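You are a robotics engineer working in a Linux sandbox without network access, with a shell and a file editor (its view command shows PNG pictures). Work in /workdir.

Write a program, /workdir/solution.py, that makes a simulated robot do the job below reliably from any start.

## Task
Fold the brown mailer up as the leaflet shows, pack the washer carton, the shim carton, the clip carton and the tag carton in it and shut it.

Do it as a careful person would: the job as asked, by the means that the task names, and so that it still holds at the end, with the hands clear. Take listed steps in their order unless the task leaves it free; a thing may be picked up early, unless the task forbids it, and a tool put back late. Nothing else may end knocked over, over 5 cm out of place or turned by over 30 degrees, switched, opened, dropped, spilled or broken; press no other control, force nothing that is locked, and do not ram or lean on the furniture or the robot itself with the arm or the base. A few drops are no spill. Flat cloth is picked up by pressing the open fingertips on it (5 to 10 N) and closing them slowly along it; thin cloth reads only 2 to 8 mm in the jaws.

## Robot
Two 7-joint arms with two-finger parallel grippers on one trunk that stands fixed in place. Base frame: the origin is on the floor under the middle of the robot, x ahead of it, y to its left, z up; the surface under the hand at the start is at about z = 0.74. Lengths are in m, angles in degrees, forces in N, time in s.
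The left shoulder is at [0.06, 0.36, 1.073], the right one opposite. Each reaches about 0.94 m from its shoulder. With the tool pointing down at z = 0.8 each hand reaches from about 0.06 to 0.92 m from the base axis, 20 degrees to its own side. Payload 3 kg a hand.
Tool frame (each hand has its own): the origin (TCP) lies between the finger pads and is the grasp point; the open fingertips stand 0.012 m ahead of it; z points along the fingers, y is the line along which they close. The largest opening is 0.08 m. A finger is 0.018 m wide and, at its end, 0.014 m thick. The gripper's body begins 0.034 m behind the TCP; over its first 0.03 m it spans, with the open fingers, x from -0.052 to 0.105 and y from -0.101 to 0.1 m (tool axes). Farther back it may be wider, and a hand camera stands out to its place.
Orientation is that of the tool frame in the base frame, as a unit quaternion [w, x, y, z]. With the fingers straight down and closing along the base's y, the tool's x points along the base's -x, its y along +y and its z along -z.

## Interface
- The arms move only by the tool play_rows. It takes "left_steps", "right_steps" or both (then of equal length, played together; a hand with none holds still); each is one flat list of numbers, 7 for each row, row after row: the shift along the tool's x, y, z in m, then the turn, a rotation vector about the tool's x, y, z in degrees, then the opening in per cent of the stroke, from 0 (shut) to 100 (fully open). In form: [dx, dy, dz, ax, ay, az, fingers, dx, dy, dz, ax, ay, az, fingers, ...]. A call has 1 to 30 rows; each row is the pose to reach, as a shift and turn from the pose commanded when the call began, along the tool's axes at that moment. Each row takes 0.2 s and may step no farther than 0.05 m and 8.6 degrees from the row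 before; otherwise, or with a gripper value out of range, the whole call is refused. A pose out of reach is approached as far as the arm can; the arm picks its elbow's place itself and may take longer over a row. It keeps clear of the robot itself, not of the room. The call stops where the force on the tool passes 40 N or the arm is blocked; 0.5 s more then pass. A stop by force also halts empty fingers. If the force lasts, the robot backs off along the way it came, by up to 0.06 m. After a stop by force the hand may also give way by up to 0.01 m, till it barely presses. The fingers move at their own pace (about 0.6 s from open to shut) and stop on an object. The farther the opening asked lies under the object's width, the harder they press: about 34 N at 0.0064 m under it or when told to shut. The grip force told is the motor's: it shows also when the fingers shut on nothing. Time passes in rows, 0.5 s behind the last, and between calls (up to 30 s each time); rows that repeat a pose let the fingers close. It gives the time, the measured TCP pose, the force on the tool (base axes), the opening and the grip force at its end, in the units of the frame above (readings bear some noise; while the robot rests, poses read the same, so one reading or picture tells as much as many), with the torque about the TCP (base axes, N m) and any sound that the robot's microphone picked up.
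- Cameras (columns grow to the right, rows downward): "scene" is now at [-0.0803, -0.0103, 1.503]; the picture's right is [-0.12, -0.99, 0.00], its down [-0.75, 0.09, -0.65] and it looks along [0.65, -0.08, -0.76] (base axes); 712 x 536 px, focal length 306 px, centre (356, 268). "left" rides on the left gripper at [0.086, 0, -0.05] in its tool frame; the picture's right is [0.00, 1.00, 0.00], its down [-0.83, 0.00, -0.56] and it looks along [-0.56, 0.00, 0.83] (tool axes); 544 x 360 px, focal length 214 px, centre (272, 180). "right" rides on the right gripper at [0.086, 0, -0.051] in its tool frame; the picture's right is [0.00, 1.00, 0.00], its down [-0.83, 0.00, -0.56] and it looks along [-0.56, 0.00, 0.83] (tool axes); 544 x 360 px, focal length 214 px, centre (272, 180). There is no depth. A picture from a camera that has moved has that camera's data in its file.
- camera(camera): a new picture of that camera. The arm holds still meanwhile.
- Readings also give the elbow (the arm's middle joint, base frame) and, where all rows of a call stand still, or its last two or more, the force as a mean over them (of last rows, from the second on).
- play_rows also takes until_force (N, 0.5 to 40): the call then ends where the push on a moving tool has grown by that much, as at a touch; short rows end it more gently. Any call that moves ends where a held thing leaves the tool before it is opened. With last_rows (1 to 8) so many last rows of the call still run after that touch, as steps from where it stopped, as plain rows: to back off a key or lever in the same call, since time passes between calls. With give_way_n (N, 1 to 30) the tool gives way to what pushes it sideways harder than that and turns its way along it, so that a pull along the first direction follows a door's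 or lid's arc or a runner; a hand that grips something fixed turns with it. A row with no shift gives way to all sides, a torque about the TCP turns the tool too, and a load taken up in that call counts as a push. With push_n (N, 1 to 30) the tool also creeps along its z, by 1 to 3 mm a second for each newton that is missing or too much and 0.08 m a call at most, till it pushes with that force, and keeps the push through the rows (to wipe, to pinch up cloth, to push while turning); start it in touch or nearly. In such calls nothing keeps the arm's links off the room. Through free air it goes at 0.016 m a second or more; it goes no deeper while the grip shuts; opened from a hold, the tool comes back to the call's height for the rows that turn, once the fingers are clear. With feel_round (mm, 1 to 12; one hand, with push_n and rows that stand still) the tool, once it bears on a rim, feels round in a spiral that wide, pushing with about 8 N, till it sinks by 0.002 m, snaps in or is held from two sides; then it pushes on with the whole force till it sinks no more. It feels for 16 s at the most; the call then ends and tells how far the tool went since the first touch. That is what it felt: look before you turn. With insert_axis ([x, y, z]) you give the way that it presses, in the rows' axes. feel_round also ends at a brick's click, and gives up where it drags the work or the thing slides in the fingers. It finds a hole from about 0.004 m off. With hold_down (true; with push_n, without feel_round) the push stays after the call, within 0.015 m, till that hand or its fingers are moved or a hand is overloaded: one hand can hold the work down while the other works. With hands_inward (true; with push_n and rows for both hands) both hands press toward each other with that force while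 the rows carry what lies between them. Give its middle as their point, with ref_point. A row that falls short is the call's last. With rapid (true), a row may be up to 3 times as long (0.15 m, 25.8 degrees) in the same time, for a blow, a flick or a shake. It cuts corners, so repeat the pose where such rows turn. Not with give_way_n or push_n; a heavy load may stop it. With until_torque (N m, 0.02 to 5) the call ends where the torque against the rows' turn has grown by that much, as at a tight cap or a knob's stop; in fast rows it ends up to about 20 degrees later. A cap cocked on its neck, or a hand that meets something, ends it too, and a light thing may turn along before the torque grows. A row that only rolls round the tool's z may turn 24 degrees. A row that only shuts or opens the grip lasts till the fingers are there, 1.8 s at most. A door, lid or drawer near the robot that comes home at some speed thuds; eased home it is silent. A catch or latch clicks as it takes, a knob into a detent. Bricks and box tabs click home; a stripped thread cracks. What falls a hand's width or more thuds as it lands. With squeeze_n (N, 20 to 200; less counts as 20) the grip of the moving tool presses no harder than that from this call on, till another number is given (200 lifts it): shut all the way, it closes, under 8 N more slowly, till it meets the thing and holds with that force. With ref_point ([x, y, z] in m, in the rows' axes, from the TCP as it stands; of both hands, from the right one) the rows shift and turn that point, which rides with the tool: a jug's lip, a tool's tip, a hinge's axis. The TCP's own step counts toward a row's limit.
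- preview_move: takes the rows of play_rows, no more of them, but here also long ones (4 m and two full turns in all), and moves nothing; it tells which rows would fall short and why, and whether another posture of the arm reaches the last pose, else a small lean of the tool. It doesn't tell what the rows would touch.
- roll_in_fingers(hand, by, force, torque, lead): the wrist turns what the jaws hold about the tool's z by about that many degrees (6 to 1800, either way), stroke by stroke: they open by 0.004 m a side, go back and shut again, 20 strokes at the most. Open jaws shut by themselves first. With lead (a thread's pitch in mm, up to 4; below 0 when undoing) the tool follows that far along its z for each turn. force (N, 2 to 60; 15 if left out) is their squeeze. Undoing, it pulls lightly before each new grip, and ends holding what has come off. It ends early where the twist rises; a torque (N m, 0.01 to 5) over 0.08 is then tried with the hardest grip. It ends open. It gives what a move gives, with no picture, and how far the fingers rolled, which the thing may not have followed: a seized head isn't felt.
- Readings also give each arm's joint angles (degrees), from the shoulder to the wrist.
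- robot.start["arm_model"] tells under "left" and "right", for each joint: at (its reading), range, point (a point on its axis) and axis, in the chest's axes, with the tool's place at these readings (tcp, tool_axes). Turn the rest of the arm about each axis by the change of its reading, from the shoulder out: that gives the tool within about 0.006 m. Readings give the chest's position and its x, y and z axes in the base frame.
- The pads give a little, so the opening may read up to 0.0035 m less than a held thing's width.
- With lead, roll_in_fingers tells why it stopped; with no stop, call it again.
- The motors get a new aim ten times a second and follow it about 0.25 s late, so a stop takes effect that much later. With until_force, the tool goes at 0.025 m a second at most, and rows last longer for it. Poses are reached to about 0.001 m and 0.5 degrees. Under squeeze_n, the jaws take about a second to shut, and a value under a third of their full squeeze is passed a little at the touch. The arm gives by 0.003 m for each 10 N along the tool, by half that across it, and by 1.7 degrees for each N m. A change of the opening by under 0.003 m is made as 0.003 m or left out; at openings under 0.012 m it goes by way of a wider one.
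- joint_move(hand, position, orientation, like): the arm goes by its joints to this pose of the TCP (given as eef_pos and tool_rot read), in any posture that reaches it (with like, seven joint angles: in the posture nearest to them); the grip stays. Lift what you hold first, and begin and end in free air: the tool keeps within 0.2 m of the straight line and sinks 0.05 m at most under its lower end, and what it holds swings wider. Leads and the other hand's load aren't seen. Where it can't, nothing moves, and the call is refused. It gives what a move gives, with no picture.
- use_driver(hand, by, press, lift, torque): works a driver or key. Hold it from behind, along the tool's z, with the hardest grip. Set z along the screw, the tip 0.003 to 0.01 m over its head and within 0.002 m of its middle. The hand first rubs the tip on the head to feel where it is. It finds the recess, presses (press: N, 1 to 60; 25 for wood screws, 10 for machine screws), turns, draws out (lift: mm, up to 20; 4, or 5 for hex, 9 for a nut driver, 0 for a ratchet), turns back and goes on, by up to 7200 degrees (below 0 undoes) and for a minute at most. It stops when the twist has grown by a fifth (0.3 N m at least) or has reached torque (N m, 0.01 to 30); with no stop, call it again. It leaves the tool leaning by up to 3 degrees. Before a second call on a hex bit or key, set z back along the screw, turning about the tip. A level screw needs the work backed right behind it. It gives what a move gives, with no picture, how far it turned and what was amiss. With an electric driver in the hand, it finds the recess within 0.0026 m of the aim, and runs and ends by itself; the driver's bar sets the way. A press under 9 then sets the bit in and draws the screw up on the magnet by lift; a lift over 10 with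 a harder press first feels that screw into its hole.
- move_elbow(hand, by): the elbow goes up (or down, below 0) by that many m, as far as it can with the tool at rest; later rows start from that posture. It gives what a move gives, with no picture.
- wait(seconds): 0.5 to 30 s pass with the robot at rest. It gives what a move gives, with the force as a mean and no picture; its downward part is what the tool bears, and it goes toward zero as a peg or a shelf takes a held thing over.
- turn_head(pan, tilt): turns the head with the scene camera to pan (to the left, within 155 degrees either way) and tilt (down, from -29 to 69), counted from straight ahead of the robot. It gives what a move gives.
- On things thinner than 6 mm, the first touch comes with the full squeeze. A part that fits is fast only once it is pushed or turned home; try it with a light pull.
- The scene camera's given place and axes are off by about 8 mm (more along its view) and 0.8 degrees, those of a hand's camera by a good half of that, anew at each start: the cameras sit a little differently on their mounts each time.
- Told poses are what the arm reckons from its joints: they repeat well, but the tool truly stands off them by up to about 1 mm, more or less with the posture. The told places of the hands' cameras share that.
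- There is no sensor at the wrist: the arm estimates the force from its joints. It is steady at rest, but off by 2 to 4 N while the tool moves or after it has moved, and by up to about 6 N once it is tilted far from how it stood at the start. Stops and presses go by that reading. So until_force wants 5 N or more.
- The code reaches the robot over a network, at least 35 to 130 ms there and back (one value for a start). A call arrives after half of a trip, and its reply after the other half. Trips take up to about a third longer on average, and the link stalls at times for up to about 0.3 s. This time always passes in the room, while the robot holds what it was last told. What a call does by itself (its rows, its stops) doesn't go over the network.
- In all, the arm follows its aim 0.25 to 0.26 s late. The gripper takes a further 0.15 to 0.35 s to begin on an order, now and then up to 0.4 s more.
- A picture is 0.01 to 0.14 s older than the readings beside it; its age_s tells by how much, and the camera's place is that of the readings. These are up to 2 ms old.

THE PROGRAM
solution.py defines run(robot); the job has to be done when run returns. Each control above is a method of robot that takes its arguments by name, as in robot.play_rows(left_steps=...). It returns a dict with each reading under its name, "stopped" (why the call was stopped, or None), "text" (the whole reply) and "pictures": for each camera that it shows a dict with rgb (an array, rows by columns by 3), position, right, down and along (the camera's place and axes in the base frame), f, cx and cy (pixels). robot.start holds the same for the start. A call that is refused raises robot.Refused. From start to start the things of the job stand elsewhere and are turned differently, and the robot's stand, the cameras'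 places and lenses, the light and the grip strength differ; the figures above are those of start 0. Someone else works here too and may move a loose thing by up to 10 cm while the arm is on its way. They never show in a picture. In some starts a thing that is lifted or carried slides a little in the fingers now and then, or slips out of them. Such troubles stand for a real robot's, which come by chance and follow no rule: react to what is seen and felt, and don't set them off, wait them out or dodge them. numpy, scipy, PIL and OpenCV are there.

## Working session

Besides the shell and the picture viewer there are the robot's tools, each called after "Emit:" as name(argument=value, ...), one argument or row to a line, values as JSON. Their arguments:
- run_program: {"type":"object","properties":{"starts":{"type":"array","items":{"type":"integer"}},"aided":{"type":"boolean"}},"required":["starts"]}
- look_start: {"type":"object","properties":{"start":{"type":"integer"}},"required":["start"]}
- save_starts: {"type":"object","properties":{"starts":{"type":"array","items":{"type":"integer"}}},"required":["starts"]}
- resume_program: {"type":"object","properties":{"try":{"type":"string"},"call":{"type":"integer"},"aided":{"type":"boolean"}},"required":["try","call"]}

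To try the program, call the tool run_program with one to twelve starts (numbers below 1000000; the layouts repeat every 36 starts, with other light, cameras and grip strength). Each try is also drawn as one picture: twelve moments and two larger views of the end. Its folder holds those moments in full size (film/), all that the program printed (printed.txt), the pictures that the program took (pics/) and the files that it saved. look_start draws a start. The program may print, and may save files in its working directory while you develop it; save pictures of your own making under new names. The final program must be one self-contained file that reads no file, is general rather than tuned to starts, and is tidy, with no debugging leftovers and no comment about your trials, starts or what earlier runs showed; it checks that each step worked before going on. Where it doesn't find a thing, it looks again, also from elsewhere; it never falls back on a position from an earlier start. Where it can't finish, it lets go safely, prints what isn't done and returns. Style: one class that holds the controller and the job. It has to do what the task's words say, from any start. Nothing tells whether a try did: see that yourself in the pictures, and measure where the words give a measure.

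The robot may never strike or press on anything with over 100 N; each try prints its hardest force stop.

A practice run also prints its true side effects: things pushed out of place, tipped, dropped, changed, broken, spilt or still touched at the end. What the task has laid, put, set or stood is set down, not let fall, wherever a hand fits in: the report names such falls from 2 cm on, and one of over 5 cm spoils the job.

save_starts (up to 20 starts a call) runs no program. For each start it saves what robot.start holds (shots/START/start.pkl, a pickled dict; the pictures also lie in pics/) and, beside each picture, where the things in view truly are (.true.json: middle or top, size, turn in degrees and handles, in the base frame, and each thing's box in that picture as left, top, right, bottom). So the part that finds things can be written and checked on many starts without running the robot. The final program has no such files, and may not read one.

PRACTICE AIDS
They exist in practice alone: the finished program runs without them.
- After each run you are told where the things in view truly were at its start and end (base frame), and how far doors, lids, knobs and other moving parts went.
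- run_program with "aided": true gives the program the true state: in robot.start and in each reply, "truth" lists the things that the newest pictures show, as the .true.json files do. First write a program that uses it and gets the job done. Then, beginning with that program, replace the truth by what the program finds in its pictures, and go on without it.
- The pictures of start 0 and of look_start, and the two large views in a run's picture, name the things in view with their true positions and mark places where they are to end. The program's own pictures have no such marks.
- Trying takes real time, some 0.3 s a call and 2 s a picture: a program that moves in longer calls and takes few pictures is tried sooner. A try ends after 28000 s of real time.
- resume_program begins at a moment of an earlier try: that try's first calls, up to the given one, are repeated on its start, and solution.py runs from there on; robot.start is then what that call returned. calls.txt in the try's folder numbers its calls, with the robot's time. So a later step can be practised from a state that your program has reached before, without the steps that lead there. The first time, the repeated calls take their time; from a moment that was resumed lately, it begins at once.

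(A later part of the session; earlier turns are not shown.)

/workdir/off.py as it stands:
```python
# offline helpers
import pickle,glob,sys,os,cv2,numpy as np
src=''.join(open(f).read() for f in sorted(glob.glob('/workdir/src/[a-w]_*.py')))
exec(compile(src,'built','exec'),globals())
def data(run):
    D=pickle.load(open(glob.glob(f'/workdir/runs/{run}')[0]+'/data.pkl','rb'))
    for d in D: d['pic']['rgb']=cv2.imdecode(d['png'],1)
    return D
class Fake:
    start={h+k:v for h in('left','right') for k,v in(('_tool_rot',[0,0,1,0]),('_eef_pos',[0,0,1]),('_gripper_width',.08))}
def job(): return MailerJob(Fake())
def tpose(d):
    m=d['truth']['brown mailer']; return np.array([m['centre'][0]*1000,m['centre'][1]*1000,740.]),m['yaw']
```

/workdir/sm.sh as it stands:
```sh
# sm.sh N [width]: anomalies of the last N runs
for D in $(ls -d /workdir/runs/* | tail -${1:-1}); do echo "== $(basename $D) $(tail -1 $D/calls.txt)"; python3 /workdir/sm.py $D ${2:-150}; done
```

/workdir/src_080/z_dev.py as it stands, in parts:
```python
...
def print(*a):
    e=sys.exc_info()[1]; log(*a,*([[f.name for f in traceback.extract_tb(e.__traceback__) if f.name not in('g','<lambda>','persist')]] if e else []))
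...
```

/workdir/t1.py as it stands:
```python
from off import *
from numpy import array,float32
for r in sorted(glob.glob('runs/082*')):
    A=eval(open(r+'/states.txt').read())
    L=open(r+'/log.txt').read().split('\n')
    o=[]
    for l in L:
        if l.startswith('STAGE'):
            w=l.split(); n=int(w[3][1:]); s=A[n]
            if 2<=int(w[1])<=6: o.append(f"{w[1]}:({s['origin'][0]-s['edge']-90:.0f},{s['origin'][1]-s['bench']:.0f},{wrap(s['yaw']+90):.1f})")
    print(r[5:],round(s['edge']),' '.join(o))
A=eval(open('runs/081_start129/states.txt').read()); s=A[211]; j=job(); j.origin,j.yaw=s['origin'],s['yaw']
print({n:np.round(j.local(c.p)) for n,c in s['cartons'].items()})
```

Emit:
run_program(
  starts=[129,130,131,132,133,134,135,136],
  aided=true,
)

```text
start 129: the program ran to its end; ended at 978 s after 520 calls; force stops 0; side effects: none; picture: runs/082_start129/film.png
truly, at the start (base frame, m): brown mailer middle [0.56, -0.156, 0.741], turned -89.0 degrees; washer carton middle [0.611, 0.206, 0.749], turned -136.0 degrees; brown mailer inside top [0.564, -0.155, 0.743], turned -89.0 degrees; shim carton middle [0.459, 0.178, 0.749], turned -55.0 degrees; clip carton middle [0.423, -0.363, 0.749], turned 102.0 degrees; tag carton middle [0.765, -0.331, 0.749], turned -2.0 degrees; brown mailer right inner wall middle [0.565, -0.355, 0.741], turned to 0.0 degrees (shut 90.0, open 0.0); brown mailer right wall top middle [0.564, -0.32, 0.741], turned to 0.0 degrees (shut 90.0, open 0.0); brown mailer right outer wall middle [0.563, -0.285, 0.741], turned to -0.0 degrees (shut 90.0, open 0.0); brown mailer right front ear middle [0.474, -0.279, 0.741], turned to -0.0 degrees (shut 90.0, open 0.0); brown mailer left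 inner wall middle [0.555, 0.044, 0.741], turned to 0.0 degrees (shut 90.0, open 0.0); knurled nut middle [0.538, -0.515, 0.749], turned -90.0 degrees; brown mailer right back ear middle [0.652, -0.274, 0.741], turned to 0.0 degrees (shut 90.0, open 0.0); brown mailer left wall top middle [0.556, 0.009, 0.741], turned to 0.0 degrees (shut 90.0, open 0.0); clamp strap middle [0.613, -0.55, 0.746], turned -90.0 degrees; brown mailer left back ear middle [0.646, -0.032, 0.741], turned to 0.0 degrees (shut 90.0, open 0.0)
truly, at the end (base frame, m): brown mailer right wall top middle [0.501, -0.189, 0.805], turned to 87.2 degrees (shut 90.0, open 0.0); knurled nut middle [0.538, -0.515, 0.749], turned -90.0 degrees; brown mailer right outer wall middle [0.501, -0.192, 0.773], turned to 89.6 degrees (shut 90.0, open 0.0); brown mailer right inner wall middle [0.501, -0.185, 0.774], turned to 92.2 degrees (shut 90.0, open 0.0); brown mailer right lid wing middle [0.502, -0.177, 0.78], turned to 98.6 degrees (shut 90.0, open 0.0); thick washer middle [0.538, -0.585, 0.744], turned -90.0 degrees; clamp strap middle [0.613, -0.55, 0.746], turned -90.0 degrees; brown mailer lid middle [0.5, -0.093, 0.803], turned to 91.5 degrees (shut 90.0, open 0.0); brown mailer front wall middle [0.439, -0.095, 0.773], turned to 89.8 degrees (shut 90.0, open 0.0); brown mailer tuck flap middle [0.443, -0.095, 0.773], turned to 88.1 degrees (shut 90.0, open 0.0)
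truly, parts that move: brown mailer right inner wall turns from 90 (shut) to 0 (open) degrees: 0 at the start, 0 to 117.6 on the way, 92.2 at the end; brown mailer right wall top turns from 90 (shut) to 0 (open) degrees: 0 at the start, -0.1 to 98.6 on the way, 87.2 at the end; brown mailer right outer wall turns from 90 (shut) to 0 (open) degrees: -0 at the start, -0 to 90.4 on the way, 89.6 at the end; brown mailer right front ear turns from 90 (shut) to 0 (open) degrees: -0 at the start, -0 to 152.7 on the way, 89.5 at the end; brown mailer left inner wall turns from 90 (shut) to 0 (open) degrees: 0 at the start, -0.1 to 119.7 on the way, 95.2 at the end; brown mailer right back ear turns from 90 (shut) to 0 (open) degrees: 0 at the start, -63.7 to 156 on the way, 89.5 at the end; brown mailer left wall top turns from 90 (shut) to 0 (open) degrees: 0 at the start, -0.1 to 99.2 on the way, 84.1 at the end; brown mailer left back ear turns from 90 (shut) to 0 (open) degrees: 0 at the start, -35.3 to 151.6 on the way, 89.5 at the end

start 130: the program ran to its end; ended at 879 s after 459 calls; force stops 0; side effects: none; picture: runs/082_start130/film.png
truly, at the start (base frame, m): brown mailer middle [0.476, -0.001, 0.741], turned -99.0 degrees; washer carton middle [0.726, 0.264, 0.749], turned -31.0 degrees; brown mailer inside top [0.48, -0.002, 0.743], turned -99.0 degrees; shim carton middle [0.632, 0.195, 0.749], turned 31.0 degrees; clip carton middle [0.534, -0.274, 0.749], turned 146.0 degrees; tag carton middle [0.721, -0.28, 0.749], turned -20.0 degrees; brown mailer left inner wall middle [0.505, 0.196, 0.741], turned to 0.0 degrees (shut 90.0, open 0.0); brown mailer left wall top middle [0.5, 0.162, 0.741], turned to 0.0 degrees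 (shut 90.0, open 0.0); brown mailer left outer wall middle [0.495, 0.128, 0.741], turned to -0.0 degrees (shut 90.0, open 0.0); brown mailer left front ear middle [0.406, 0.132, 0.741], turned to -0.0 degrees (shut 90.0, open 0.0); brown mailer left back ear middle [0.582, 0.106, 0.741], turned to 0.0 degrees (shut 90.0, open 0.0); heel block middle [0.648, -0.42, 0.75], turned -90.0 degrees; knurled nut middle [0.488, -0.415, 0.749], turned -90.0 degrees; clamp strap middle [0.563, -0.45, 0.746], turned -90.0 degrees; brown mailer right back ear middle [0.546, -0.134, 0.741], turned to 0.0 degrees (shut 90.0, open 0.0); brown mailer right lid wing middle [0.637, -0.137, 0.741], turned to 0.0 degrees (shut 90.0, open 0.0)
truly, at the end (base frame, m): knurled nut middle [0.488, -0.415, 0.749], turned -90.0 degrees; thick washer middle [0.488, -0.485, 0.744], turned -90.0 degrees; clamp strap middle [0.563, -0.45, 0.746], turned -90.0 degrees; brown mailer left wall top middle [0.449, 0.098, 0.805], turned to 84.2 degrees (shut 90.0, open 0.0); brown mailer right wall top middle [0.454, -0.092, 0.805], turned to 86.7 degrees (shut 90.0, open 0.0); tee bolt middle [0.648, -0.485, 0.776], turned -90.0 degrees; heel block middle [0.648, -0.42, 0.75], turned -90.0 degrees; die holder middle [0.443, -0.66, 0.749], turned -90.0 degrees; brown mailer left outer wall middle [0.449, 0.102, 0.773], turned to 89.6 degrees (shut 90.0, open 0.0); brown mailer left inner wall middle [0.449, 0.094, 0.774], turned to 95.1 degrees (shut 90.0, open 0.0); brown mailer right outer wall middle [0.454, -0.095, 0.773], turned to 89.6 degrees (shut 90.0, open 0.0); brown mailer left lid wing middle [0.451, 0.087, 0.78], turned to 98.5 degrees (shut 90.0, open 0.0); brown mailer right inner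 wall middle [0.454, -0.088, 0.774], turned to 92.6 degrees (shut 90.0, open 0.0); brown mailer right lid wing middle [0.455, -0.08, 0.78], turned to 99.5 degrees (shut 90.0, open 0.0); slotted bolster middle [0.589, -0.66, 0.76], turned -90.0 degrees
truly, parts that move: brown mailer left inner wall turns from 90 (shut) to 0 (open) degrees: 0 at the start, 0 to 119.7 on the way, 95.1 at the end; brown mailer left wall top turns from 90 (shut) to 0 (open) degrees: 0 at the start, 0 to 99.2 on the way, 84.2 at the end; brown mailer left outer wall turns from 90 (shut) to 0 (open) degrees: -0 at the start, -0.2 to 90.4 on the way, 89.6 at the end; brown mailer left front ear turns from 90 (shut) to 0 (open) degrees: -0 at the start, -0 to 153.3 on the way, 89.5 at the end; brown mailer left back ear turns from 90 (shut) to 0 (open) degrees: 0 at the start, -36.5 to 152.3 on the way, 89.5 at the end; brown mailer right back ear turns from 90 (shut) to 0 (open) degrees: 0 at the start, -64.3 to 153.9 on the way, 89.5 at the end; brown mailer right lid wing turns from 90 (shut) to 0 (open) degrees: 0 at the start, -10.6 to 168.4 on the way, 99.5 at the end; brown mailer right inner wall turns from 90 (shut) to 0 (open) degrees: 0 at the start, 0 to 118.6 on the way, 92.6 at the end

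start 131: the program ran to its end; ended at 984 s after 514 calls; force stops 1, the hardest at 40 N; side effects: none; picture: runs/082_start131/film.png
truly, at the start (base frame, m): brown mailer middle [0.6, 0.075, 0.741], turned -39.0 degrees; washer carton middle [0.533, 0.381, 0.749], turned -160.0 degrees; brown mailer inside top [0.603, 0.079, 0.743], turned -39.0 degrees; shim carton middle [0.784, 0.385, 0.749], turned -104.0 degrees; clip carton middle [0.507, -0.142, 0.749], turned -82.0 degrees; tag carton middle [0.605, -0.186, 0.749], turned 12.0 degrees; brown mailer right front ear middle [0.639, -0.07, 0.741], turned to -0.0 degrees (shut 90.0, open 0.0); knurled nut middle [0.588, -0.315, 0.749], turned -90.0 degrees; brown mailer front wall middle [0.544, 0.005, 0.741], turned to 0.0 degrees (shut 90.0, open 0.0); brown mailer left lid wing middle [0.626, 0.285, 0.741], turned to 0.0 degrees (shut 90.0, open 0.0); brown mailer left back ear middle [0.561, 0.221, 0.741], turned to 0.0 degrees (shut 90.0, open 0.0); brown mailer right outer wall middle [0.702, -0.006, 0.741], turned to -0.0 degrees (shut 90.0, open 0.0); clamp strap middle [0.663, -0.35, 0.746], turned -90.0 degrees; brown mailer right wall top middle [0.729, -0.027, 0.741], turned to 0.0 degrees (shut 90.0, open 0.0); brown mailer right inner wall middle [0.756, -0.049, 0.741], turned to 0.0 degrees (shut 90.0, open 0.0); thick washer middle [0.588, -0.385, 0.744], turned -90.0 degrees
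truly, at the end (base frame, m): brown mailer left wall top middle [0.547, 0.185, 0.805], turned to 86.4 degrees (shut 90.0, open 0.0); thick washer middle [0.588, -0.385, 0.744], turned -90.0 degrees; knurled nut middle [0.588, -0.315, 0.749], turned -90.0 degrees; die holder middle [0.543, -0.56, 0.749], turned -90.0 degrees; brown mailer left outer wall middle [0.547, 0.189, 0.773], turned to 89.6 degrees (shut 90.0, open 0.0); brown mailer left inner wall middle [0.547, 0.182, 0.774], turned to 93.0 degrees (shut 90.0, open 0.0); brown mailer left lid wing middle [0.549, 0.173, 0.78], turned to 100.7 degrees (shut 90.0, open 0.0); clamp strap middle [0.663, -0.35, 0.746], turned -90.0 degrees; brown mailer front wall middle [0.489, 0.09, 0.773], turned to 89.9 degrees (shut 90.0, open 0.0); brown mailer lid middle [0.55, 0.09, 0.803], turned to 91.4 degrees (shut 90.0, open 0.0)
truly, parts that move: brown mailer right front ear turns from 90 (shut) to 0 (open) degrees: -0 at the start, -0 to 156.5 on the way, 89.5 at the end; brown mailer front wall turns from 90 (shut) to 0 (open) degrees: 0 at the start, 0 to 124.9 on the way, 89.9 at the end; brown mailer left lid wing turns from 90 (shut) to 0 (open) degrees: 0 at the start, 0 to 171.4 on the way, 100.7 at the end; brown mailer left back ear turns from 90 (shut) to 0 (open) degrees: 0 at the start, -38.1 to 153.4 on the way, 89.5 at the end; brown mailer right outer wall turns from 90 (shut) to 0 (open) degrees: -0 at the start, -0 to 90.4 on the way, 89.6 at the end; brown mailer right wall top turns from 90 (shut) to 0 (open) degrees: 0 at the start, 0 to 98.9 on the way, 80.2 at the end; brown mailer right inner wall turns from 90 (shut) to 0 (open) degrees: 0 at the start, 0 to 114.2 on the way, 99.1 at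 the end; brown mailer left front ear turns from 90 (shut) to 0 (open) degrees: -0 at the start, -0 to 154 on the way, 89.5 at the end

start 132: the program ran to its end; ended at 794 s after 420 calls; force stops 0; side effects: none; picture: runs/082_start132/film.png
truly, at the start (base frame, m): brown mailer middle [0.584, 0.023, 0.741], turned -96.0 degrees; washer carton middle [0.776, 0.284, 0.749], turned -120.0 degrees; brown mailer inside top [0.588, 0.023, 0.743], turned -96.0 degrees; shim carton middle [0.516, 0.338, 0.749], turned -72.0 degrees; clip carton middle [0.459, -0.188, 0.749], turned 147.0 degrees; tag carton middle [0.723, -0.21, 0.749], turned 169.0 degrees; brown mailer left inner wall middle [0.603, 0.221, 0.741], turned to 0.0 degrees (shut 90.0, open 0.0); brown mailer left wall top middle [0.599, 0.187, 0.741], turned to 0.0 degrees (shut 90.0, open 0.0); brown mailer left front ear middle [0.507, 0.152, 0.741], turned to -0.0 degrees (shut 90.0, open 0.0); brown mailer left outer wall middle [0.596, 0.152, 0.741], turned to -0.0 degrees (shut 90.0, open 0.0); brown mailer right inner wall middle [0.564, -0.175, 0.741], turned to 0.0 degrees (shut 90.0, open 0.0); brown mailer right wall top middle [0.568, -0.141, 0.741], turned to 0.0 degrees (shut 90.0, open 0.0); brown mailer right front ear middle [0.483, -0.089, 0.741], turned to -0.0 degrees (shut 90.0, open 0.0); brown mailer right outer wall middle [0.571, -0.106, 0.741], turned to -0.0 degrees (shut 90.0, open 0.0); knurled nut middle [0.538, -0.365, 0.749], turned -90.0 degrees; brown mailer left back ear middle [0.684, 0.135, 0.741], turned to 0.0 degrees (shut 90.0, open 0.0)
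truly, at the end (base frame, m): knurled nut middle [0.538, -0.365, 0.749], turned -90.0 degrees; thick washer middle [0.538, -0.435, 0.744], turned -90.0 degrees; clamp strap middle [0.613, -0.4, 0.746], turned -90.0 degrees; die holder middle [0.493, -0.61, 0.749], turned -90.0 degrees; brown mailer left wall top middle [0.5, 0.125, 0.805], turned to 85.8 degrees (shut 90.0, open 0.0); brown mailer left outer wall middle [0.5, 0.129, 0.773], turned to 89.6 degrees (shut 90.0, open 0.0); brown mailer left lid wing middle [0.501, 0.113, 0.78], turned to 99.9 degrees (shut 90.0, open 0.0); tee bolt middle [0.698, -0.435, 0.776], turned -90.0 degrees; brown mailer right wall top middle [0.502, -0.065, 0.805], turned to 87.4 degrees (shut 90.0, open 0.0); heel block middle [0.698, -0.37, 0.75], turned -90.0 degrees; slotted bolster middle [0.639, -0.61, 0.76], turned -90.0 degrees; brown mailer right outer wall middle [0.502, -0.068, 0.773], turned to 89.6 degrees (shut 90.0, open 0.0)
truly, parts that move: brown mailer left inner wall turns from 90 (shut) to 0 (open) degrees: 0 at the start, 0 to 116.1 on the way, 93.5 at the end; brown mailer left wall top turns from 90 (shut) to 0 (open) degrees: 0 at the start, 0 to 99.3 on the way, 85.8 at the end; brown mailer left front ear turns from 90 (shut) to 0 (open) degrees: -0 at the start, -0 to 153.8 on the way, 89.5 at the end; brown mailer left outer wall turns from 90 (shut) to 0 (open) degrees: -0 at the start, -0.5 to 90.4 on the way, 89.6 at the end; brown mailer right inner wall turns from 90 (shut) to 0 (open) degrees: 0 at the start, 0 to 116.4 on the way, 91.9 at the end; brown mailer right wall top turns from 90 (shut) to 0 (open) degrees: 0 at the start, 0 to 98.6 on the way, 87.4 at the end; brown mailer right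 front ear turns from 90 (shut) to 0 (open) degrees: -0 at the start, -0 to 151 on the way, 89.5 at the end; brown mailer right outer wall turns from 90 (shut) to 0 (open) degrees: -0 at the start, -0 to 90.4 on the way, 89.6 at the end

start 133: the program ran to its end; ended at 918 s after 457 calls; force stops 0; side effects: none; picture: runs/082_start133/film.png
truly, at the start (base frame, m): brown mailer middle [0.572, -0.023, 0.741], turned -81.0 degrees; washer carton middle [0.752, 0.216, 0.749], turned 18.0 degrees; brown mailer inside top [0.576, -0.022, 0.743], turned -81.0 degrees; shim carton middle [0.579, 0.316, 0.749], turned 144.0 degrees; clip carton middle [0.708, -0.303, 0.749], turned -82.0 degrees; tag carton middle [0.514, -0.381, 0.749], turned -162.0 degrees; brown mailer right inner wall middle [0.603, -0.219, 0.741], turned to 0.0 degrees (shut 90.0, open 0.0); brown mailer right wall top middle [0.598, -0.186, 0.741], turned to 0.0 degrees (shut 90.0, open 0.0); brown mailer left inner wall middle [0.542, 0.174, 0.741], turned to 0.0 degrees (shut 90.0, open 0.0); brown mailer left wall top middle [0.547, 0.14, 0.741], turned to 0.0 degrees (shut 90.0, open 0.0); brown mailer right outer wall middle [0.593, -0.151, 0.741], turned to -0.0 degrees (shut 90.0, open 0.0); brown mailer right back ear middle [0.679, -0.129, 0.741], turned to 0.0 degrees (shut 90.0, open 0.0); brown mailer left front ear middle [0.466, 0.083, 0.741], turned to -0.0 degrees (shut 90.0, open 0.0); brown mailer left outer wall middle [0.552, 0.106, 0.741], turned to -0.0 degrees (shut 90.0, open 0.0); knurled nut middle [0.588, -0.415, 0.749], turned -90.0 degrees; brown mailer right front ear middle [0.503, -0.156, 0.741], turned to -0.0 degrees (shut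 90.0, open 0.0)
truly, at the end (base frame, m): knurled nut middle [0.588, -0.415, 0.749], turned -90.0 degrees; thick washer middle [0.588, -0.485, 0.744], turned -90.0 degrees; brown mailer right wall top middle [0.539, -0.106, 0.805], turned to 86.0 degrees (shut 90.0, open 0.0); clamp strap middle [0.663, -0.45, 0.746], turned -90.0 degrees; die holder middle [0.543, -0.66, 0.749], turned -90.0 degrees; brown mailer left wall top middle [0.537, 0.084, 0.805], turned to 86.6 degrees (shut 90.0, open 0.0); brown mailer right outer wall middle [0.539, -0.11, 0.773], turned to 89.6 degrees (shut 90.0, open 0.0); brown mailer right inner wall middle [0.539, -0.103, 0.774], turned to 93.3 degrees (shut 90.0, open 0.0); brown mailer right lid wing middle [0.541, -0.094, 0.78], turned to 100.5 degrees (shut 90.0, open 0.0); brown mailer left outer wall middle [0.537, 0.087, 0.773], turned to 89.6 degrees (shut 90.0, open 0.0)
truly, parts that move: brown mailer right inner wall turns from 90 (shut) to 0 (open) degrees: 0 at the start, 0 to 115.3 on the way, 93.3 at the end; brown mailer right wall top turns from 90 (shut) to 0 (open) degrees: 0 at the start, 0 to 99.3 on the way, 86 at the end; brown mailer left inner wall turns from 90 (shut) to 0 (open) degrees: 0 at the start, 0 to 113.1 on the way, 92.8 at the end; brown mailer left wall top turns from 90 (shut) to 0 (open) degrees: 0 at the start, 0 to 99.2 on the way, 86.6 at the end; brown mailer right outer wall turns from 90 (shut) to 0 (open) degrees: -0 at the start, -1.1 to 90.4 on the way, 89.6 at the end; brown mailer right back ear turns from 90 (shut) to 0 (open) degrees: 0 at the start, -68 to 153.4 on the way, 89.5 at the end; brown mailer left front ear turns from 90 (shut) to 0 (open) degrees: -0 at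 the start, -0 to 153.6 on the way, 89.5 at the end; brown mailer left outer wall turns from 90 (shut) to 0 (open) degrees: -0 at the start, -0.1 to 90.4 on the way, 89.6 at the end

start 134: the program ran to its end; ended at 895 s after 466 calls; force stops 1, the hardest at 40 N; side effects: none; picture: runs/082_start134/film.png
truly, at the start (base frame, m): brown mailer middle [0.504, 0.07, 0.741], turned -55.0 degrees; washer carton middle [0.517, 0.354, 0.749], turned 26.0 degrees; brown mailer inside top [0.507, 0.072, 0.743], turned -55.0 degrees; shim carton middle [0.65, 0.313, 0.749], turned -147.0 degrees; clip carton middle [0.745, -0.228, 0.749], turned -52.0 degrees; tag carton middle [0.476, -0.269, 0.749], turned -178.0 degrees; brown mailer right front ear middle [0.499, -0.081, 0.741], turned to -0.0 degrees (shut 90.0, open 0.0); brown mailer right inner wall middle [0.617, -0.094, 0.741], turned to 0.0 degrees (shut 90.0, open 0.0); brown mailer right wall top middle [0.597, -0.066, 0.741], turned to 0.0 degrees (shut 90.0, open 0.0); brown mailer right outer wall middle [0.578, -0.037, 0.741], turned to -0.0 degrees (shut 90.0, open 0.0); knurled nut middle [0.488, -0.365, 0.749], turned -90.0 degrees; brown mailer left back ear middle [0.508, 0.22, 0.741], turned to 0.0 degrees (shut 90.0, open 0.0); brown mailer left outer wall middle [0.43, 0.177, 0.741], turned to -0.0 degrees (shut 90.0, open 0.0); brown mailer left wall top middle [0.41, 0.205, 0.741], turned to 0.0 degrees (shut 90.0, open 0.0); brown mailer left inner wall middle [0.39, 0.233, 0.741], turned to 0.0 degrees (shut 90.0, open 0.0); brown mailer front wall middle [0.429, 0.018, 0.741], turned to 0.0 degrees (shut 90.0, open 0.0)
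truly, at the end (base frame, m): knurled nut middle [0.488, -0.365, 0.749], turned -90.0 degrees; thick washer middle [0.488, -0.435, 0.744], turned -90.0 degrees; clamp strap middle [0.563, -0.4, 0.746], turned -90.0 degrees; brown mailer left wall top middle [0.444, 0.145, 0.805], turned to 85.5 degrees (shut 90.0, open 0.0); die holder middle [0.443, -0.61, 0.749], turned -90.0 degrees; brown mailer left outer wall middle [0.444, 0.149, 0.773], turned to 89.6 degrees (shut 90.0, open 0.0); brown mailer left lid wing middle [0.446, 0.133, 0.78], turned to 99.5 degrees (shut 90.0, open 0.0); tee bolt middle [0.648, -0.435, 0.776], turned -90.0 degrees; heel block middle [0.648, -0.37, 0.75], turned -90.0 degrees; slotted bolster middle [0.589, -0.61, 0.76], turned -90.0 degrees; brown mailer lid middle [0.45, 0.05, 0.803], turned to 91.5 degrees (shut 90.0, open 0.0); brown mailer right wall top middle [0.453, -0.045, 0.805], turned to 84.3 degrees (shut 90.0, open 0.0); brown mailer front wall middle [0.389, 0.047, 0.773], turned to 90.0 degrees (shut 90.0, open 0.0)
truly, parts that move: brown mailer right front ear turns from 90 (shut) to 0 (open) degrees: -0 at the start, -0 to 154.9 on the way, 89.5 at the end; brown mailer right inner wall turns from 90 (shut) to 0 (open) degrees: 0 at the start, 0 to 119.6 on the way, 95 at the end; brown mailer right wall top turns from 90 (shut) to 0 (open) degrees: 0 at the start, 0 to 99.1 on the way, 84.3 at the end; brown mailer right outer wall turns from 90 (shut) to 0 (open) degrees: -0 at the start, -0.2 to 90.4 on the way, 89.6 at the end; brown mailer left back ear turns from 90 (shut) to 0 (open) degrees: 0 at the start, -37.9 to 152.3 on the way, 89.5 at the end; brown mailer left outer wall turns from 90 (shut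) to 0 (open) degrees: -0 at the start, -0.9 to 90.4 on the way, 89.6 at the end; brown mailer left wall top turns from 90 (shut) to 0 (open) degrees: 0 at the start, -0.1 to 99.1 on the way, 85.5 at the end; brown mailer left inner wall turns from 90 (shut) to 0 (open) degrees: 0 at the start, -0.1 to 119.1 on the way, 93.9 at the end

start 135: the program ran to its end; ended at 402 s after 239 calls; force stops 0; side effects: none; picture: runs/082_start135/film.png
truly, at the start (base frame, m): brown mailer middle [0.479, 0.005, 0.741], turned -97.0 degrees; washer carton middle [0.428, 0.274, 0.749], turned 67.0 degrees; brown mailer inside top [0.483, 0.005, 0.743], turned -97.0 degrees; shim carton middle [0.64, 0.198, 0.749], turned 5.0 degrees; clip carton middle [0.438, -0.313, 0.749], turned -136.0 degrees; tag carton middle [0.613, -0.329, 0.749], turned 90.0 degrees; brown mailer right inner wall middle [0.454, -0.192, 0.741], turned to 0.0 degrees (shut 90.0, open 0.0); brown mailer right back ear middle [0.552, -0.126, 0.741], turned to 0.0 degrees (shut 90.0, open 0.0); brown mailer right wall top middle [0.458, -0.158, 0.741], turned to 0.0 degrees (shut 90.0, open 0.0); brown mailer right outer wall middle [0.462, -0.124, 0.741], turned to -0.0 degrees (shut 90.0, open 0.0); brown mailer right lid wing middle [0.644, -0.127, 0.741], turned to 0.0 degrees (shut 90.0, open 0.0); brown mailer left inner wall middle [0.505, 0.203, 0.741], turned to 0.0 degrees (shut 90.0, open 0.0); brown mailer left back ear middle [0.583, 0.114, 0.741], turned to 0.0 degrees (shut 90.0, open 0.0); brown mailer left wall top middle [0.5, 0.169, 0.741], turned to 0.0 degrees (shut 90.0, open 0.0); brown mailer right front ear middle [0.375, -0.103, 0.741], turned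 to -0.0 degrees (shut 90.0, open 0.0); brown mailer left outer wall middle [0.496, 0.134, 0.741], turned to -0.0 degrees (shut 90.0, open 0.0)
truly, at the end (base frame, m): brown mailer middle [0.365, -0.003, 0.742], turned -90.0 degrees; washer carton middle [0.477, 0.332, 0.749], turned 0.0 degrees; brown mailer inside top [0.369, -0.003, 0.743], turned -90.0 degrees; shim carton middle [0.66, 0.197, 0.749], turned 0.0 degrees; clip carton middle [0.44, -0.332, 0.749], turned -180.0 degrees; tag carton middle [0.612, -0.332, 0.749], turned -180.0 degrees; knurled nut middle [0.488, -0.415, 0.749], turned -90.0 degrees; thick washer middle [0.488, -0.485, 0.744], turned -90.0 degrees; clamp strap middle [0.563, -0.45, 0.746], turned -90.0 degrees; brown mailer right inner wall middle [0.365, -0.202, 0.742], turned to -0.0 degrees (shut 90.0, open 0.0); brown mailer left inner wall middle [0.366, 0.196, 0.742], turned to 0.0 degrees (shut 90.0, open 0.0); brown mailer right wall top middle [0.365, -0.168, 0.742], turned to -0.0 degrees (shut 90.0, open 0.0); brown mailer left wall top middle [0.366, 0.162, 0.742], turned to 0.0 degrees (shut 90.0, open 0.0); tee bolt middle [0.648, -0.485, 0.776], turned -90.0 degrees; brown mailer right front ear middle [0.297, -0.124, 0.77], turned to 0.0 degrees (shut 90.0, open 0.0); heel block middle [0.648, -0.42, 0.75], turned -90.0 degrees
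truly, parts that move: brown mailer right inner wall turns from 90 (shut) to 0 (open) degrees: 0 at the start, 0 to 0 on the way, -0 at the end; brown mailer right back ear turns from 90 (shut) to 0 (open) degrees: 0 at the start, 0 to 0 on the way, -0 at the end; brown mailer right wall top turns from 90 (shut) to 0 (open) degrees: 0 at the start, 0 to 0 on the way, -0 at the end; brown mailer right outer wall turns from 90 (shut) to 0 (open) degrees: -0 at the start, -0 to -0 on the way, 0 at the end; brown mailer right lid wing turns from 90 (shut) to 0 (open) degrees: 0 at the start, -0.1 to 0.3 on the way, 0.1 at the end; brown mailer left inner wall turns from 90 (shut) to 0 (open) degrees: 0 at the start, 0 to 0 on the way, 0 at the end; brown mailer left back ear turns from 90 (shut) to 0 (open) degrees: 0 at the start, 0 to 0.4 on the way, 0.3 at the end; brown mailer left wall top turns from 90 (shut) to 0 (open) degrees: 0 at the start, 0 to 0 on the way, 0 at the end

start 136: the program ran to its end; ended at 651 s after 374 calls; force stops 0; side effects: none; picture: runs/082_start136/film.png
truly, at the start (base frame, m): brown mailer middle [0.528, -0.017, 0.741], turned -87.0 degrees; washer carton middle [0.741, 0.211, 0.749], turned 147.0 degrees; brown mailer inside top [0.532, -0.017, 0.743], turned -87.0 degrees; shim carton middle [0.512, 0.3, 0.749], turned 126.0 degrees; clip carton middle [0.502, -0.303, 0.749], turned 147.0 degrees; tag carton middle [0.697, -0.222, 0.749], turned -175.0 degrees; brown mailer right inner wall middle [0.538, -0.216, 0.741], turned to 0.0 degrees (shut 90.0, open 0.0); brown mailer right wall top middle [0.536, -0.182, 0.741], turned to 0.0 degrees (shut 90.0, open 0.0); brown mailer right back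 ear middle [0.623, -0.134, 0.741], turned to 0.0 degrees (shut 90.0, open 0.0); brown mailer right outer wall middle [0.535, -0.147, 0.741], turned to -0.0 degrees (shut 90.0, open 0.0); knurled nut middle [0.538, -0.415, 0.749], turned -90.0 degrees; heel block middle [0.698, -0.42, 0.75], turned -90.0 degrees; clamp strap middle [0.613, -0.45, 0.746], turned -90.0 degrees; brown mailer right lid wing middle [0.714, -0.118, 0.741], turned to 0.0 degrees (shut 90.0, open 0.0); brown mailer right front ear middle [0.445, -0.143, 0.741], turned to -0.0 degrees (shut 90.0, open 0.0); tee bolt middle [0.698, -0.485, 0.776], turned -90.0 degrees
truly, at the end (base frame, m): brown mailer middle [0.486, -0.039, 0.741], turned -90.0 degrees; washer carton middle [0.665, 0.233, 0.749], turned 92.0 degrees; brown mailer inside top [0.49, -0.039, 0.743], turned -90.0 degrees; shim carton middle [0.514, 0.332, 0.749], turned -180.0 degrees; clip carton middle [0.504, -0.332, 0.749], turned -180.0 degrees; tag carton middle [0.708, -0.222, 0.749], turned -180.0 degrees; knurled nut middle [0.538, -0.415, 0.749], turned -90.0 degrees; thick washer middle [0.538, -0.485, 0.744], turned -90.0 degrees; brown mailer right lid wing middle [0.561, -0.149, 0.86], turned to 0.8 degrees (shut 90.0, open 0.0); brown mailer right wall top middle [0.486, -0.134, 0.804], turned to 90.9 degrees (shut 90.0, open 0.0); clamp strap middle [0.613, -0.45, 0.746], turned -90.0 degrees; brown mailer right outer wall middle [0.486, -0.138, 0.773], turned to 89.6 degrees (shut 90.0, open 0.0); brown mailer right inner wall middle [0.486, -0.13, 0.773], turned to 88.4 degrees (shut 90.0, open 0.0); die holder middle [0.493, -0.66, 0.749], turned -90.0 degrees; brown mailer left lid wing middle [0.561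, 0.071, 0.86], turned to 0.4 degrees (shut 90.0, open 0.0); brown mailer tuck flap middle [0.585, -0.039, 0.941], turned to 0.0 degrees (shut 90.0, open 0.0)
truly, parts that move: brown mailer right inner wall turns from 90 (shut) to 0 (open) degrees: 0 at the start, 0 to 111 on the way, 88.4 at the end; brown mailer right wall top turns from 90 (shut) to 0 (open) degrees: 0 at the start, 0 to 92.9 on the way, 90.9 at the end; brown mailer right back ear turns from 90 (shut) to 0 (open) degrees: 0 at the start, -62 to 154.3 on the way, 89.5 at the end; brown mailer right outer wall turns from 90 (shut) to 0 (open) degrees: -0 at the start, -0 to 91.4 on the way, 89.6 at the end; brown mailer right lid wing turns from 90 (shut) to 0 (open) degrees: 0 at the start, -0.5 to 1.1 on the way, 0.8 at the end; brown mailer right front ear turns from 90 (shut) to 0 (open) degrees: -0 at the start, -0 to 159.2 on the way, 89.5 at the end; brown mailer left inner wall turns from 90 (shut) to 0 (open) degrees: 0 at the start, 0 to 116.4 on the way, 87.2 at the end; brown mailer left wall top turns from 90 (shut) to 0 (open) degrees: 0 at the start, 0 to 99 on the way, 92.2 at the end
```

```bash
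cd /workdir && sh sm.sh 8 130 | cut -c1-1300; sed -i "s/glob.glob('runs\/081\*')+glob.glob('runs\/076\*')/glob.glob('runs\/082*')/" t1.py; python3 t1.py | head -8
```

```text
== 082_start129 520 977.8 s joint_move
lock1 #179 True rwt=91 | lock-1 #254 True lwt=89 rwt=91 | w#284c[-35,16,12]0 | s#302c[-35,-26,12]0 | c#321c[36,22,12]-1 | t#357c[159,0,9]2 | t#389c[35,-23,12]-0 | shut #500  | shut #507 llw=100 l=92 rlw=99 tf=88 | read lid 86/92 | read lid 90/92 | The mailer is packed and shut.
  least agree 48
== 082_start130 459 879.0 s joint_move
lock1 #170 True rwt=89 | lock-1 #226 True lwt=88 rwt=89 | w#256c[-36,21,12]1 | s#290c[-35,-20,12]1 | c#310c[36,16,12]-0 | t#329c[35,-24,12]-0 | shut #439  | shut #446 llw=98 l=92 tf=88 | read lid 86/92 | read lid 89/92 | The mailer is packed and shut.
  least agree 48
== 082_start131 514 983.7 s joint_move
spot clip 0.08 traced [12.4 58.9] -4 | lock1 #209 False rwt=53 |    note #218 lock_side: {'stopped in row 9 (right hand)': 'passed its limit at 40 N'} | Setback: stopped in row 9 (right hand): passed its limit at 40 N ['side_wall', 'lock_side', 'move', 'move'] | 417 #223 recover[]->None hold[-1.0, -71.4, 51.1] | m[-13, 1, 2] 2 t0 bw=87 fw=90 lbe=-30 rfe=89 | lock1 #246 True rwt=81 | lock-1 #317 True lwt=89 rwt=81 | w#346c[-36,18,12]1 | s#364c[-34,-23,12]-0 | c#383c[36,20,12]-0 | t#402c[36,-23,12]1 | shut #494  | shut #501 llw=101 l=91 tf=88 | read lid 86/91 | read lid 89/91 | The mailer is packed and shut.
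  least agree 29
== 082_start132 420 793.9 s joint_move
lock1 #162 True rwt=89 | lock-1 #223 True lwt=88 rwt=89 | w#252c[-35,19,12]-0 | s#270c[-35,-22,12]0 | c#289c[35,24,12]-0 | t#308c[34,-22,12]-1 | shut #400  | shut #407 llw=100 l=92 rlw=100 tf=88 | read lid 86/92 | read lid 90/92 | The mailer is packed and shut.
  least agree 49
== 082_start133 457 917.5 s joint_move
lock1 #179 True rwt=88 | lock-1 #246 True lwt=89 rwt=88 | w#290c[-35,18,12]-0 | s#308c[-35,-22,12]-0 | c#328c[36,20,12]1 | t#346c[35,-24,12]1 | shut #444 llw=101 l=91 rlw=100 tf=88 | read lid 88/91 | read lid 90/91 | The mailer is packed and shut.
  least agree 46
== 082_start134 466 895.1 s joint_move
   note #183 lock_side: {'stopped in row 1 (right hand)': 'passed its limit at 40 N'} | Setback: stopped in row 1 (right hand): passed its limit at 40 N ['side_wall', 'lock_side', 'move', 'move'] | 344 #189 recover[]->None hold[-1.0, -73.9, 52.2] | m[-13, 1, 2] 2 t0 bw=86 fw=90 lbe=-31 rfe=89 rwt=52 | lock1 #212 True rwt=85 | lock-1 #267 True lwt=88 rwt=85 | w#297c[-35,20,12]0 | s#316c[-34,-22,12]0 | c#335c[36,18,12]0 | t#354c[36,-20,12]0 | shut #446  | shut #453 llw=100 l=92 rlw=100 tf=88 | read lid 86/92 | read lid 90/92 | The mailer is packed and shut.
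  least agree 26
== 082_start135 239 401.9 s joint_move
spot washer 0.21 traced [-41.3 -18.5] 0 | Setback: the lid wing is not in the right hand ['back_wall', 'raise_back', 'check_pinch'] | 237 #133 recover[]->None hold[-1.0, -54.8, 52.5] | m[2, -3, 21] 0 t5 fw=75 | Setback: the lid wing is not in the right hand ['back_wall', 'raise_back', 'check_pinch'] | 256 #146 recover[]->None hold[-1.0, -55.2, 51.6] | m[2, -3, 20] 0 t5 fw=76 | Setback: the lid wing is not in the right hand ['back_wall', 'raise_back', 'check_pinch'] | 276 #159 recover[]->None hold[-1.0, -55.6, 50.5] | m[2, -2, 19] 0 t4 fw=76 | Setback: the lid wing is not in the right hand ['back_wall', 'raise_back', 'check_pinch'] | 296 #172 recover[]->None hold[-1.0, -55.1, 49.7] | m[3, -2, 18] 0 t4 fw=76 | Setback: the lid wing is not in the right hand ['back_wall', 'raise_back', 'check_pinch'] | 315 #185 recover[]->None hold[-1.0, -55.7, 48.8] | m[3, -2, 18] 0 t4 fw=76 | Setback: the lid wing is not in the right hand ['back_wall', 'raise_back', 'check_pinch'] | 335 #198 recover[]->None hold[-1.0, -55.8, 48.2] | m[2, -3, 17] 0 t4 fw=76 | Setback: the lid wing is not in the right hand ['back_wall', 'raise_back', 'check_pinch'] | 354 #211 recover[]->None hold[-1.0, -55.8, 47.6] | m[3, -2, 17] 0 t4 fw=76 | Setback: the lid wing is not in the right hand ['back_wall', 'raise_back', 
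  least agree 96
== 082_start136 374 651.0 s joint_move
read front ear+ 108/94 | lock1 #193 True rwt=92 | lock-1 #245 True lwt=92 rwt=92 | w#291c[-272,177,9]2 | w#300c[-272,177,9]2 | w#310c[-272,177,9]2 | w#320c[-272,177,9]2 | w#330c[-272,177,9]2 | w#340c[-272,177,9]2 | w#350c[-272,177,9]2 | w#360c[-272,177,9]2 | w#370c[-272,177,9]2 | STAGE 8 False #370 | Not done: packing the washer carton; packing the shim carton; packing the clip carton; packing the tag carton; folding the tuck fl
  least agree 39
082_start129 401 2:(3,-1,-0.4) 3:(8,-0,-0.4) 4:(4,-0,-0.3) 5:(2,-1,-0.2) 6:(5,-2,-0.1)
082_start130 350 2:(3,0,0.3) 3:(4,1,0.2) 4:(7,1,0.1) 5:(8,-0,0.2) 6:(9,-0,0.2)
082_start131 451 2:(-0,-1,-0.4) 3:(3,-1,-0.8) 4:(-3,-2,-1.7) 5:(2,-2,-0.2) 6:(2,-3,-0.3)
082_start132 401 2:(2,0,0.3) 3:(6,3,0.7) 4:(2,1,0.3) 5:(5,0,0.4) 6:(5,0,0.4)
082_start133 450 2:(1,-0,0.2) 3:(3,0,0.3) 4:(4,0,0.3) 5:(4,1,0.2) 6:(5,2,0.5)
082_start134 351 2:(2,0,-0.2) 3:(8,2,-0.1) 4:(-5,-4,-2.4) 5:(1,0,0.2) 6:(2,1,0.7)
082_start135 350 2:(-78,-1,-0.3)
082_start136 401 2:(5,0,0.1) 3:(8,1,0.4) 4:(7,1,0.3) 5:(7,-0,0.3) 6:(7,-0,0.2)
```

```bash
cd /workdir; echo 136; awk '/STAGE 7/,/#310 stow/' runs/082_start136/log.txt | cut -c1-170; echo; echo 135; sed -n '1,/#146 rec/p' runs/082_start135/log.txt | cut -c1-150 | tail -22
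```

```text
136
STAGE 7 True #257
   locate 5.2 bare/agree 0/196 err[0.6, 2.6] 0.1
   locate 6.4 bare/agree 0/433 err[-1.8, 2.3] 1.3
488 #269 slide_box[]->None | m[2, -2, 1] -1 t0 lbe=90 liw=87 low=90 lwt=92 rbe=90 riw=88 row=90 rwt=91
   spot washer 1.00 traced [0.7 0.3] 0
   note #279 carry: {'stopped in row 17 (left hand)': 'the held thing left the tool'}
   locate 4.4 bare/agree 0/198 err[-0.3, 2.0] -0.1
   spot washer 0.82 [-8.  -0.8] 5
525 #291 stow['washer', -35, 8]->None c[-272, 177, 9] 2 t0 | m[0, -2, 1] 0 t0 lbe=90 lfe=90 liw=87 low=90 lwt=92 l=-17
   locate 0.8 bare/agree 0/198 err[-0.7, 2.5] -0.0
   spot washer 0.87 traced [-6.5  0.7] 0
539 #300 stow['washer', -35, 8]->None c[-272, 177, 9] 2 t0 | m[0, -2, 1] 0 t0 bw=91 lbe=90 lfe=90 liw=87 lwt=92 l=-17
   locate 0.9 bare/agree 0/198 err[-0.9, 2.5] -0.0
   spot washer 0.86 traced [-6.5 -0.6] -1
554 #310 stow['washer', -35, 8]->None c[-272, 177, 9] 2 t0 | m[0, -2, 1] 0 t0 bw=91 lbe=90 lfe=90 liw=87 lwt=92 l=-17

135
   spot shim 1.00 traced [-0.1 -1.1] 0
106 #63 park['shim']->None c[-200, 217, 9] -90 t0 | m[0, 0, 2] 0 t0 
   spot tag 1.00 traced [-0.7  0.5] 0
132 #76 park['tag']->None c[330, 172, 9] -90 t0 | m[0, 0, 2] 0 t0 
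   spot washer 1.00 traced [-0.3 -1.1] 1
156 #89 park['washer']->None c[-334, 33, 9] -90 t0 | m[0, 0, 2] 0 t0 
   spot clip 1.00 traced [0.8 0.6] 0
178 #102 park['clip']->None c[331, 0, 9] -90 t0 | m[0, 0, 2] 0 t0 
STAGE 0 True #102
   locate 0.8 bare/agree 0/666 err[-0.3, -0.2] -0.4
   locate 1.1 bare/agree 0/243 err[-1.1, 0.2] -0.5
   locate 4.3 bare/agree 0/232 err[-1.2, -0.1] -0.4
202 #118 fork_front[]->None hold[-1.0, -58.0, 53.1] | m[1, 0, 2] 0 t0 fw=21
STAGE 1 True #120
   locate 1.5 bare/agree 0/188 err[-0.6, 0.8] -0.1
Setback: the lid wing is not in the right hand ['back_wall', 'raise_back', 'check_pinch']
   locate 2.6 bare/agree 0/96 err[-2.3, 3.1] -0.2
237 #133 recover[]->None hold[-1.0, -54.8, 52.5] | m[2, -3, 21] 0 t5 fw=75
   locate 2.7 bare/agree 0/102 err[-2.7, 2.5] -0.2
Setback: the lid wing is not in the right hand ['back_wall', 'raise_back', 'check_pinch']
   locate 1.4 bare/agree 0/102 err[-2.3, 3.3] -0.2
256 #146 recover[]->None hold[-1.0, -55.2, 51.6] | m[2, -3, 20] 0 t5 fw=76
```

```bash
cd /workdir && echo 134; awk '/STAGE 3/,/#212 lock/' runs/082_start134/log.txt | cut -c1-125; echo 131;  awk '/STAGE 3/,/#223 rec/' runs/082_start131/log.txt | cut -c1-125 | awk 'NR<16 || NR>36'
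```

```text
134
STAGE 3 True #158
   locate 3.7 bare/agree 0/55 err[-2.1, 3.6] -0.2
   locate 2.7 bare/agree 0/61 err[-1.8, 2.7] -0.2
310 #169 raise_side[1]->None hold[-1.0, -60.0, 52.5] | m[1, 0, 2] 0 t0 bw=87 fw=90 lbe=-31 rfe=91
   read side+=42/84
     #177 [90.4, 99.1, 45.7] tab u54.2 w10.9 tip[81.6, 25.3] g36.8 F[2, 0, 1] G1.5 H[-1, 1, -1]
     #178 [90.4, 98.9, 60.1] tab u68.2 w3.6 tip[88.4, 24.5] g28.5 F[1, 1, -2] G6.9 H[-3, -2, 1]
     #179 [90.4, 68.7, 111.3] tab u91.5 w3.1 tip[95.5, 25.6] g11.0 F[4, 0, 4] G38.1 H[-5, -2, 1]
     #180 [90.4, 60.0, 119.6] tab u91.5 w4.1 tip[94.2, 25.9] g9.0 F[3, -1, 4] G37.7 H[-6, -2, 4]
     #181 [89.6, 70.0, 105.1] tab u86.0 w3.3 tip[95.2, 25.7] g14.0 F[-1, 0, -2] G1.2 H[1, 0, 0]
     #182 [89.5, 71.5, 102.5] tab u84.7 w3.3 tip[93.5, 21.9] g14.3 F[3, -1, 8] G1.5 H[-2, -1, 0]
   note #183 lock_side: {'stopped in row 1 (right hand)': 'the force on the tool passed its limit at 40 N (the readings are f
Setback: stopped in row 1 (right hand): the force on the tool passed its limit at 40 N (the readings are from after the stop)
   locate 18.0 bare/agree 0/32 err[13.3, -0.5] -1.7
344 #189 recover[]->None hold[-1.0, -73.9, 52.2] | m[-13, 1, 2] 2 t0 bw=86 fw=90 lbe=-31 rfe=89 rwt=52
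   locate 6.8 bare/agree 0/29 err[9.3, -2.7] -2.2
   locate 10.6 bare/agree 0/26 err[10.7, -4.4] -2.4
   read side+=60/52
     #201 [88.6, 69.3, 92.4] tab u71.5 w7.0 tip[82.9, 23.9] g36.8 F[1, 0, 0] G0.3 H[-1, 0, 1]
     #202 [89.3, 74.0, 97.9] tab u82.3 w3.4 tip[87.7, 24.4] g30.1 F[-3, -1, 0] G1.9 H[1, 1, 0]
     #203 [90.3, 67.6, 112.4] tab u91.5 w3.2 tip[90.1, 27.0] g10.8 F[-13, -3, 2] G38.2 H[10, 2, -2]
     #204 [90.2, 63.4, 116.4] tab u91.5 w3.7 tip[89.8, 25.2] g9.0 F[-14, -5, 0] G37.9 H[13, 3, -1]
     #205 [89.9, 69.4, 108.9] tab u89.6 w3.1 tip[85.7, 24.9] g14.0 F[1, 0, -2] G0.0 H[2, -1, 1]
     #206 [89.8, 76.4, 103.8] tab u91.4 w2.3 tip[90.3, 21.8] g15.4 F[-11, -2, 5] G4.7 H[11, 3, -2]
     #207 [89.7, 77.9, 102.5] tab u91.6 w2.1 tip[88.9, 21.8] g9.2 F[-15, -5, 5] G38.1 H[14, 4, -3]
   note #208 lock_side: {'heard': 'click, click'}
     #208 [89.6, 82.0, 98.4] tab u91.5 w1.6 tip[90.2, 20.9] g14.5 F[-10, -4, 9] G3.9 H[11, 4, -2]
     #209 [89.6, 87.5, 92.9] tab u91.4 w1.0 tip[89.9, 20.1] g14.3 F[-7, -5, 18] G2.8 H[11, 4, -3]
     #210 [89.6, 87.7, 92.7] tab u91.4 w0.9 tip[91.4, 24.0] g14.5 F[-11, -2, -3] G4.8 H[10, 2, 2]
     #212 [89.6, 85.0, 94.3] tab u90.2 w1.3 tip[185.4, 139.3] g24.8 F[-1, 0, -2] G0.0 H[0, 1, 0]
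385 #212 lock_side[1]->True hold[-1.0, -70.3, 52.7] | m[-12, 4, 2] 2 t0 bw=88 fw=90 lbe=-31 riw=94 row=90 rwt=85
131
STAGE 3 True #160
   locate 2.5 bare/agree 0/72 err[-0.9, 2.0] -0.2
   locate 1.5 bare/agree 0/72 err[-1.1, 1.6] -0.3
321 #171 raise_side[1]->None hold[-1.0, -59.4, 51.5] | m[1, -2, 2] 0 t0 bw=86 fw=90 lbe=-30 rfe=92
   read side+=42/84
     #179 [90.4, 98.9, 46.0] tab u54.3 w10.8 tip[82.8, 25.7] g36.6 F[3, 0, 5] G1.6 H[0, 1, 0]
     #180 [90.4, 98.9, 60.1] tab u68.2 w3.6 tip[88.9, 24.6] g28.7 F[5, 0, 0] G5.3 H[-4, 0, 2]
     #181 [90.4, 69.9, 110.1] tab u91.4 w3.0 tip[96.6, 26.4] g11.6 F[7, -2, 4] G22.6 H[-5, 1, 2]
     #182 [90.2, 65.7, 114.2] tab u91.5 w3.5 tip[95.4, 26.1] g9.2 F[4, 1, 1] G18.0 H[-5, 0, 2]
     #183 [89.6, 73.1, 99.2] tab u82.8 w3.3 tip[94.3, 26.1] g15.0 F[1, 0, 0] G5.0 H[-1, 1, 1]
     #184 [89.8, 72.3, 100.4] tab u83.2 w3.3 tip[94.1, 22.2] g15.0 F[3, -1, 9] G4.8 H[-2, 1, 1]
     #185 [89.5, 71.8, 102.0] tab u84.5 w3.3 tip[94.5, 22.3] g13.9 F[4, -2, 9] G22.7 H[-2, 1, 1]
     #186 [89.5, 71.6, 102.3] tab u84.6 w3.3 tip[94.2, 22.3] g14.3 F[5, -5, 15] G2.8 H[-2, 2, -1]
     #187 [90.0, 69.1, 111.0] tab u91.6 w3.1 tip[95.8, 24.5] g9.4 F[5, 1, -2] G23.3 H[-4, -1, 2]
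     #188 [89.9, 71.6, 101.5] tab u83.7 w3.3 tip[93.8, 22.1] g14.6 F[5, -1, 10] G3.9 H[-2, 0, 1]
   locate 17.7 bare/agree 0/34 err[14.6, -0.1] -1.2
   read side+=69/52
   note #218 lock_side: {'stopped in row 9 (right hand)': 'the force on the tool passed its limit at 40 N (the readings are f
Setback: stopped in row 9 (right hand): the force on the tool passed its limit at 40 N (the readings are from after the stop)
   locate 4.8 bare/agree 0/29 err[12.9, -1.5] -1.7
417 #223 recover[]->None hold[-1.0, -71.4, 51.1] | m[-13, 1, 2] 2 t0 bw=87 fw=90 lbe=-30 rfe=89
```

```bash
cd /workdir && python3 - <<'E'
from off import *
B=data('082_start136'); A=data('082_start135')
ib=[i for i,d in enumerate(B) if 280<=d['n']<=300]; print([(i,B[i]['n'],B[i]['cam'],B[i]['tag'][:12]) for i in ib]); print(B[ib[-1]]['truth']['washer carton'])
ia=[i for i,d in enumerate(A) if 120<=d['n']<=135]; print([(i,A[i]['n'],A[i]['cam'],A[i]['tag'][:12]) for i in ia])
ims=[B[i]['pic']['rgb'][...,::-1] for i in (ib[-3],ib[-1])]+[A[i]['pic']['rgb'][...,::-1] for i in ia[:2]]
ims=[cv2.resize(m,(544,360)) for m in ims]
cv2.imwrite('m1.png',np.vstack([np.hstack(ims[:2]),np.hstack(ims[2:])]))
E
sed -n '292,301p' runs/082_start136/calls.txt; sed -n '121,133p' runs/082_start135/calls.txt; ls runs/082_start135/film
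```

```text
[(44, 287, 'left', 'lies_inside<'), (45, 291, 'left', 'peek<search_'), (46, 292, 'scene', 'stow<g<packi'), (47, 295, 'left', 'pick_up<stow')]
{'name': 'washer carton', 'centre': [0.665, 0.233, 0.749], 'size': [0.062, 0.036, 0.018], 'yaw': 92.0, 'tilt': 0, 'foot_top_z': [0.74, 0.758]}
[(22, 123, 'right', 'raise_back<g'), (23, 133, 'right', 'inspect<size')]
292 525.1 s camera
293 526.6 s joint_move
294 528.0 s play_rows
295 528.1 s camera
296 529.1 s play_rows
297 530.5 s play_rows
298 535.2 s play_rows
299 537.8 s play_rows
300 539.0 s play_rows
301 539.0 s camera
121 217.1 s play_rows
122 219.2 s play_rows
123 219.4 s camera
124 221.8 s joint_move
125 224.1 s play_rows
126 225.7 s play_rows
127 228.3 s play_rows
128 230.6 s play_rows
129 232.7 s play_rows
130 233.6 s play_rows
131 234.5 s play_rows
132 236.7 s joint_move
133 236.9 s camera
00_0s.png
01_19s.png
02_48s.png
03_67s.png
04_91s.png
05_116s.png
06_149s.png
07_185s.png
08_228s.png
09_272s.png
10_337s.png
11_402s.png
```

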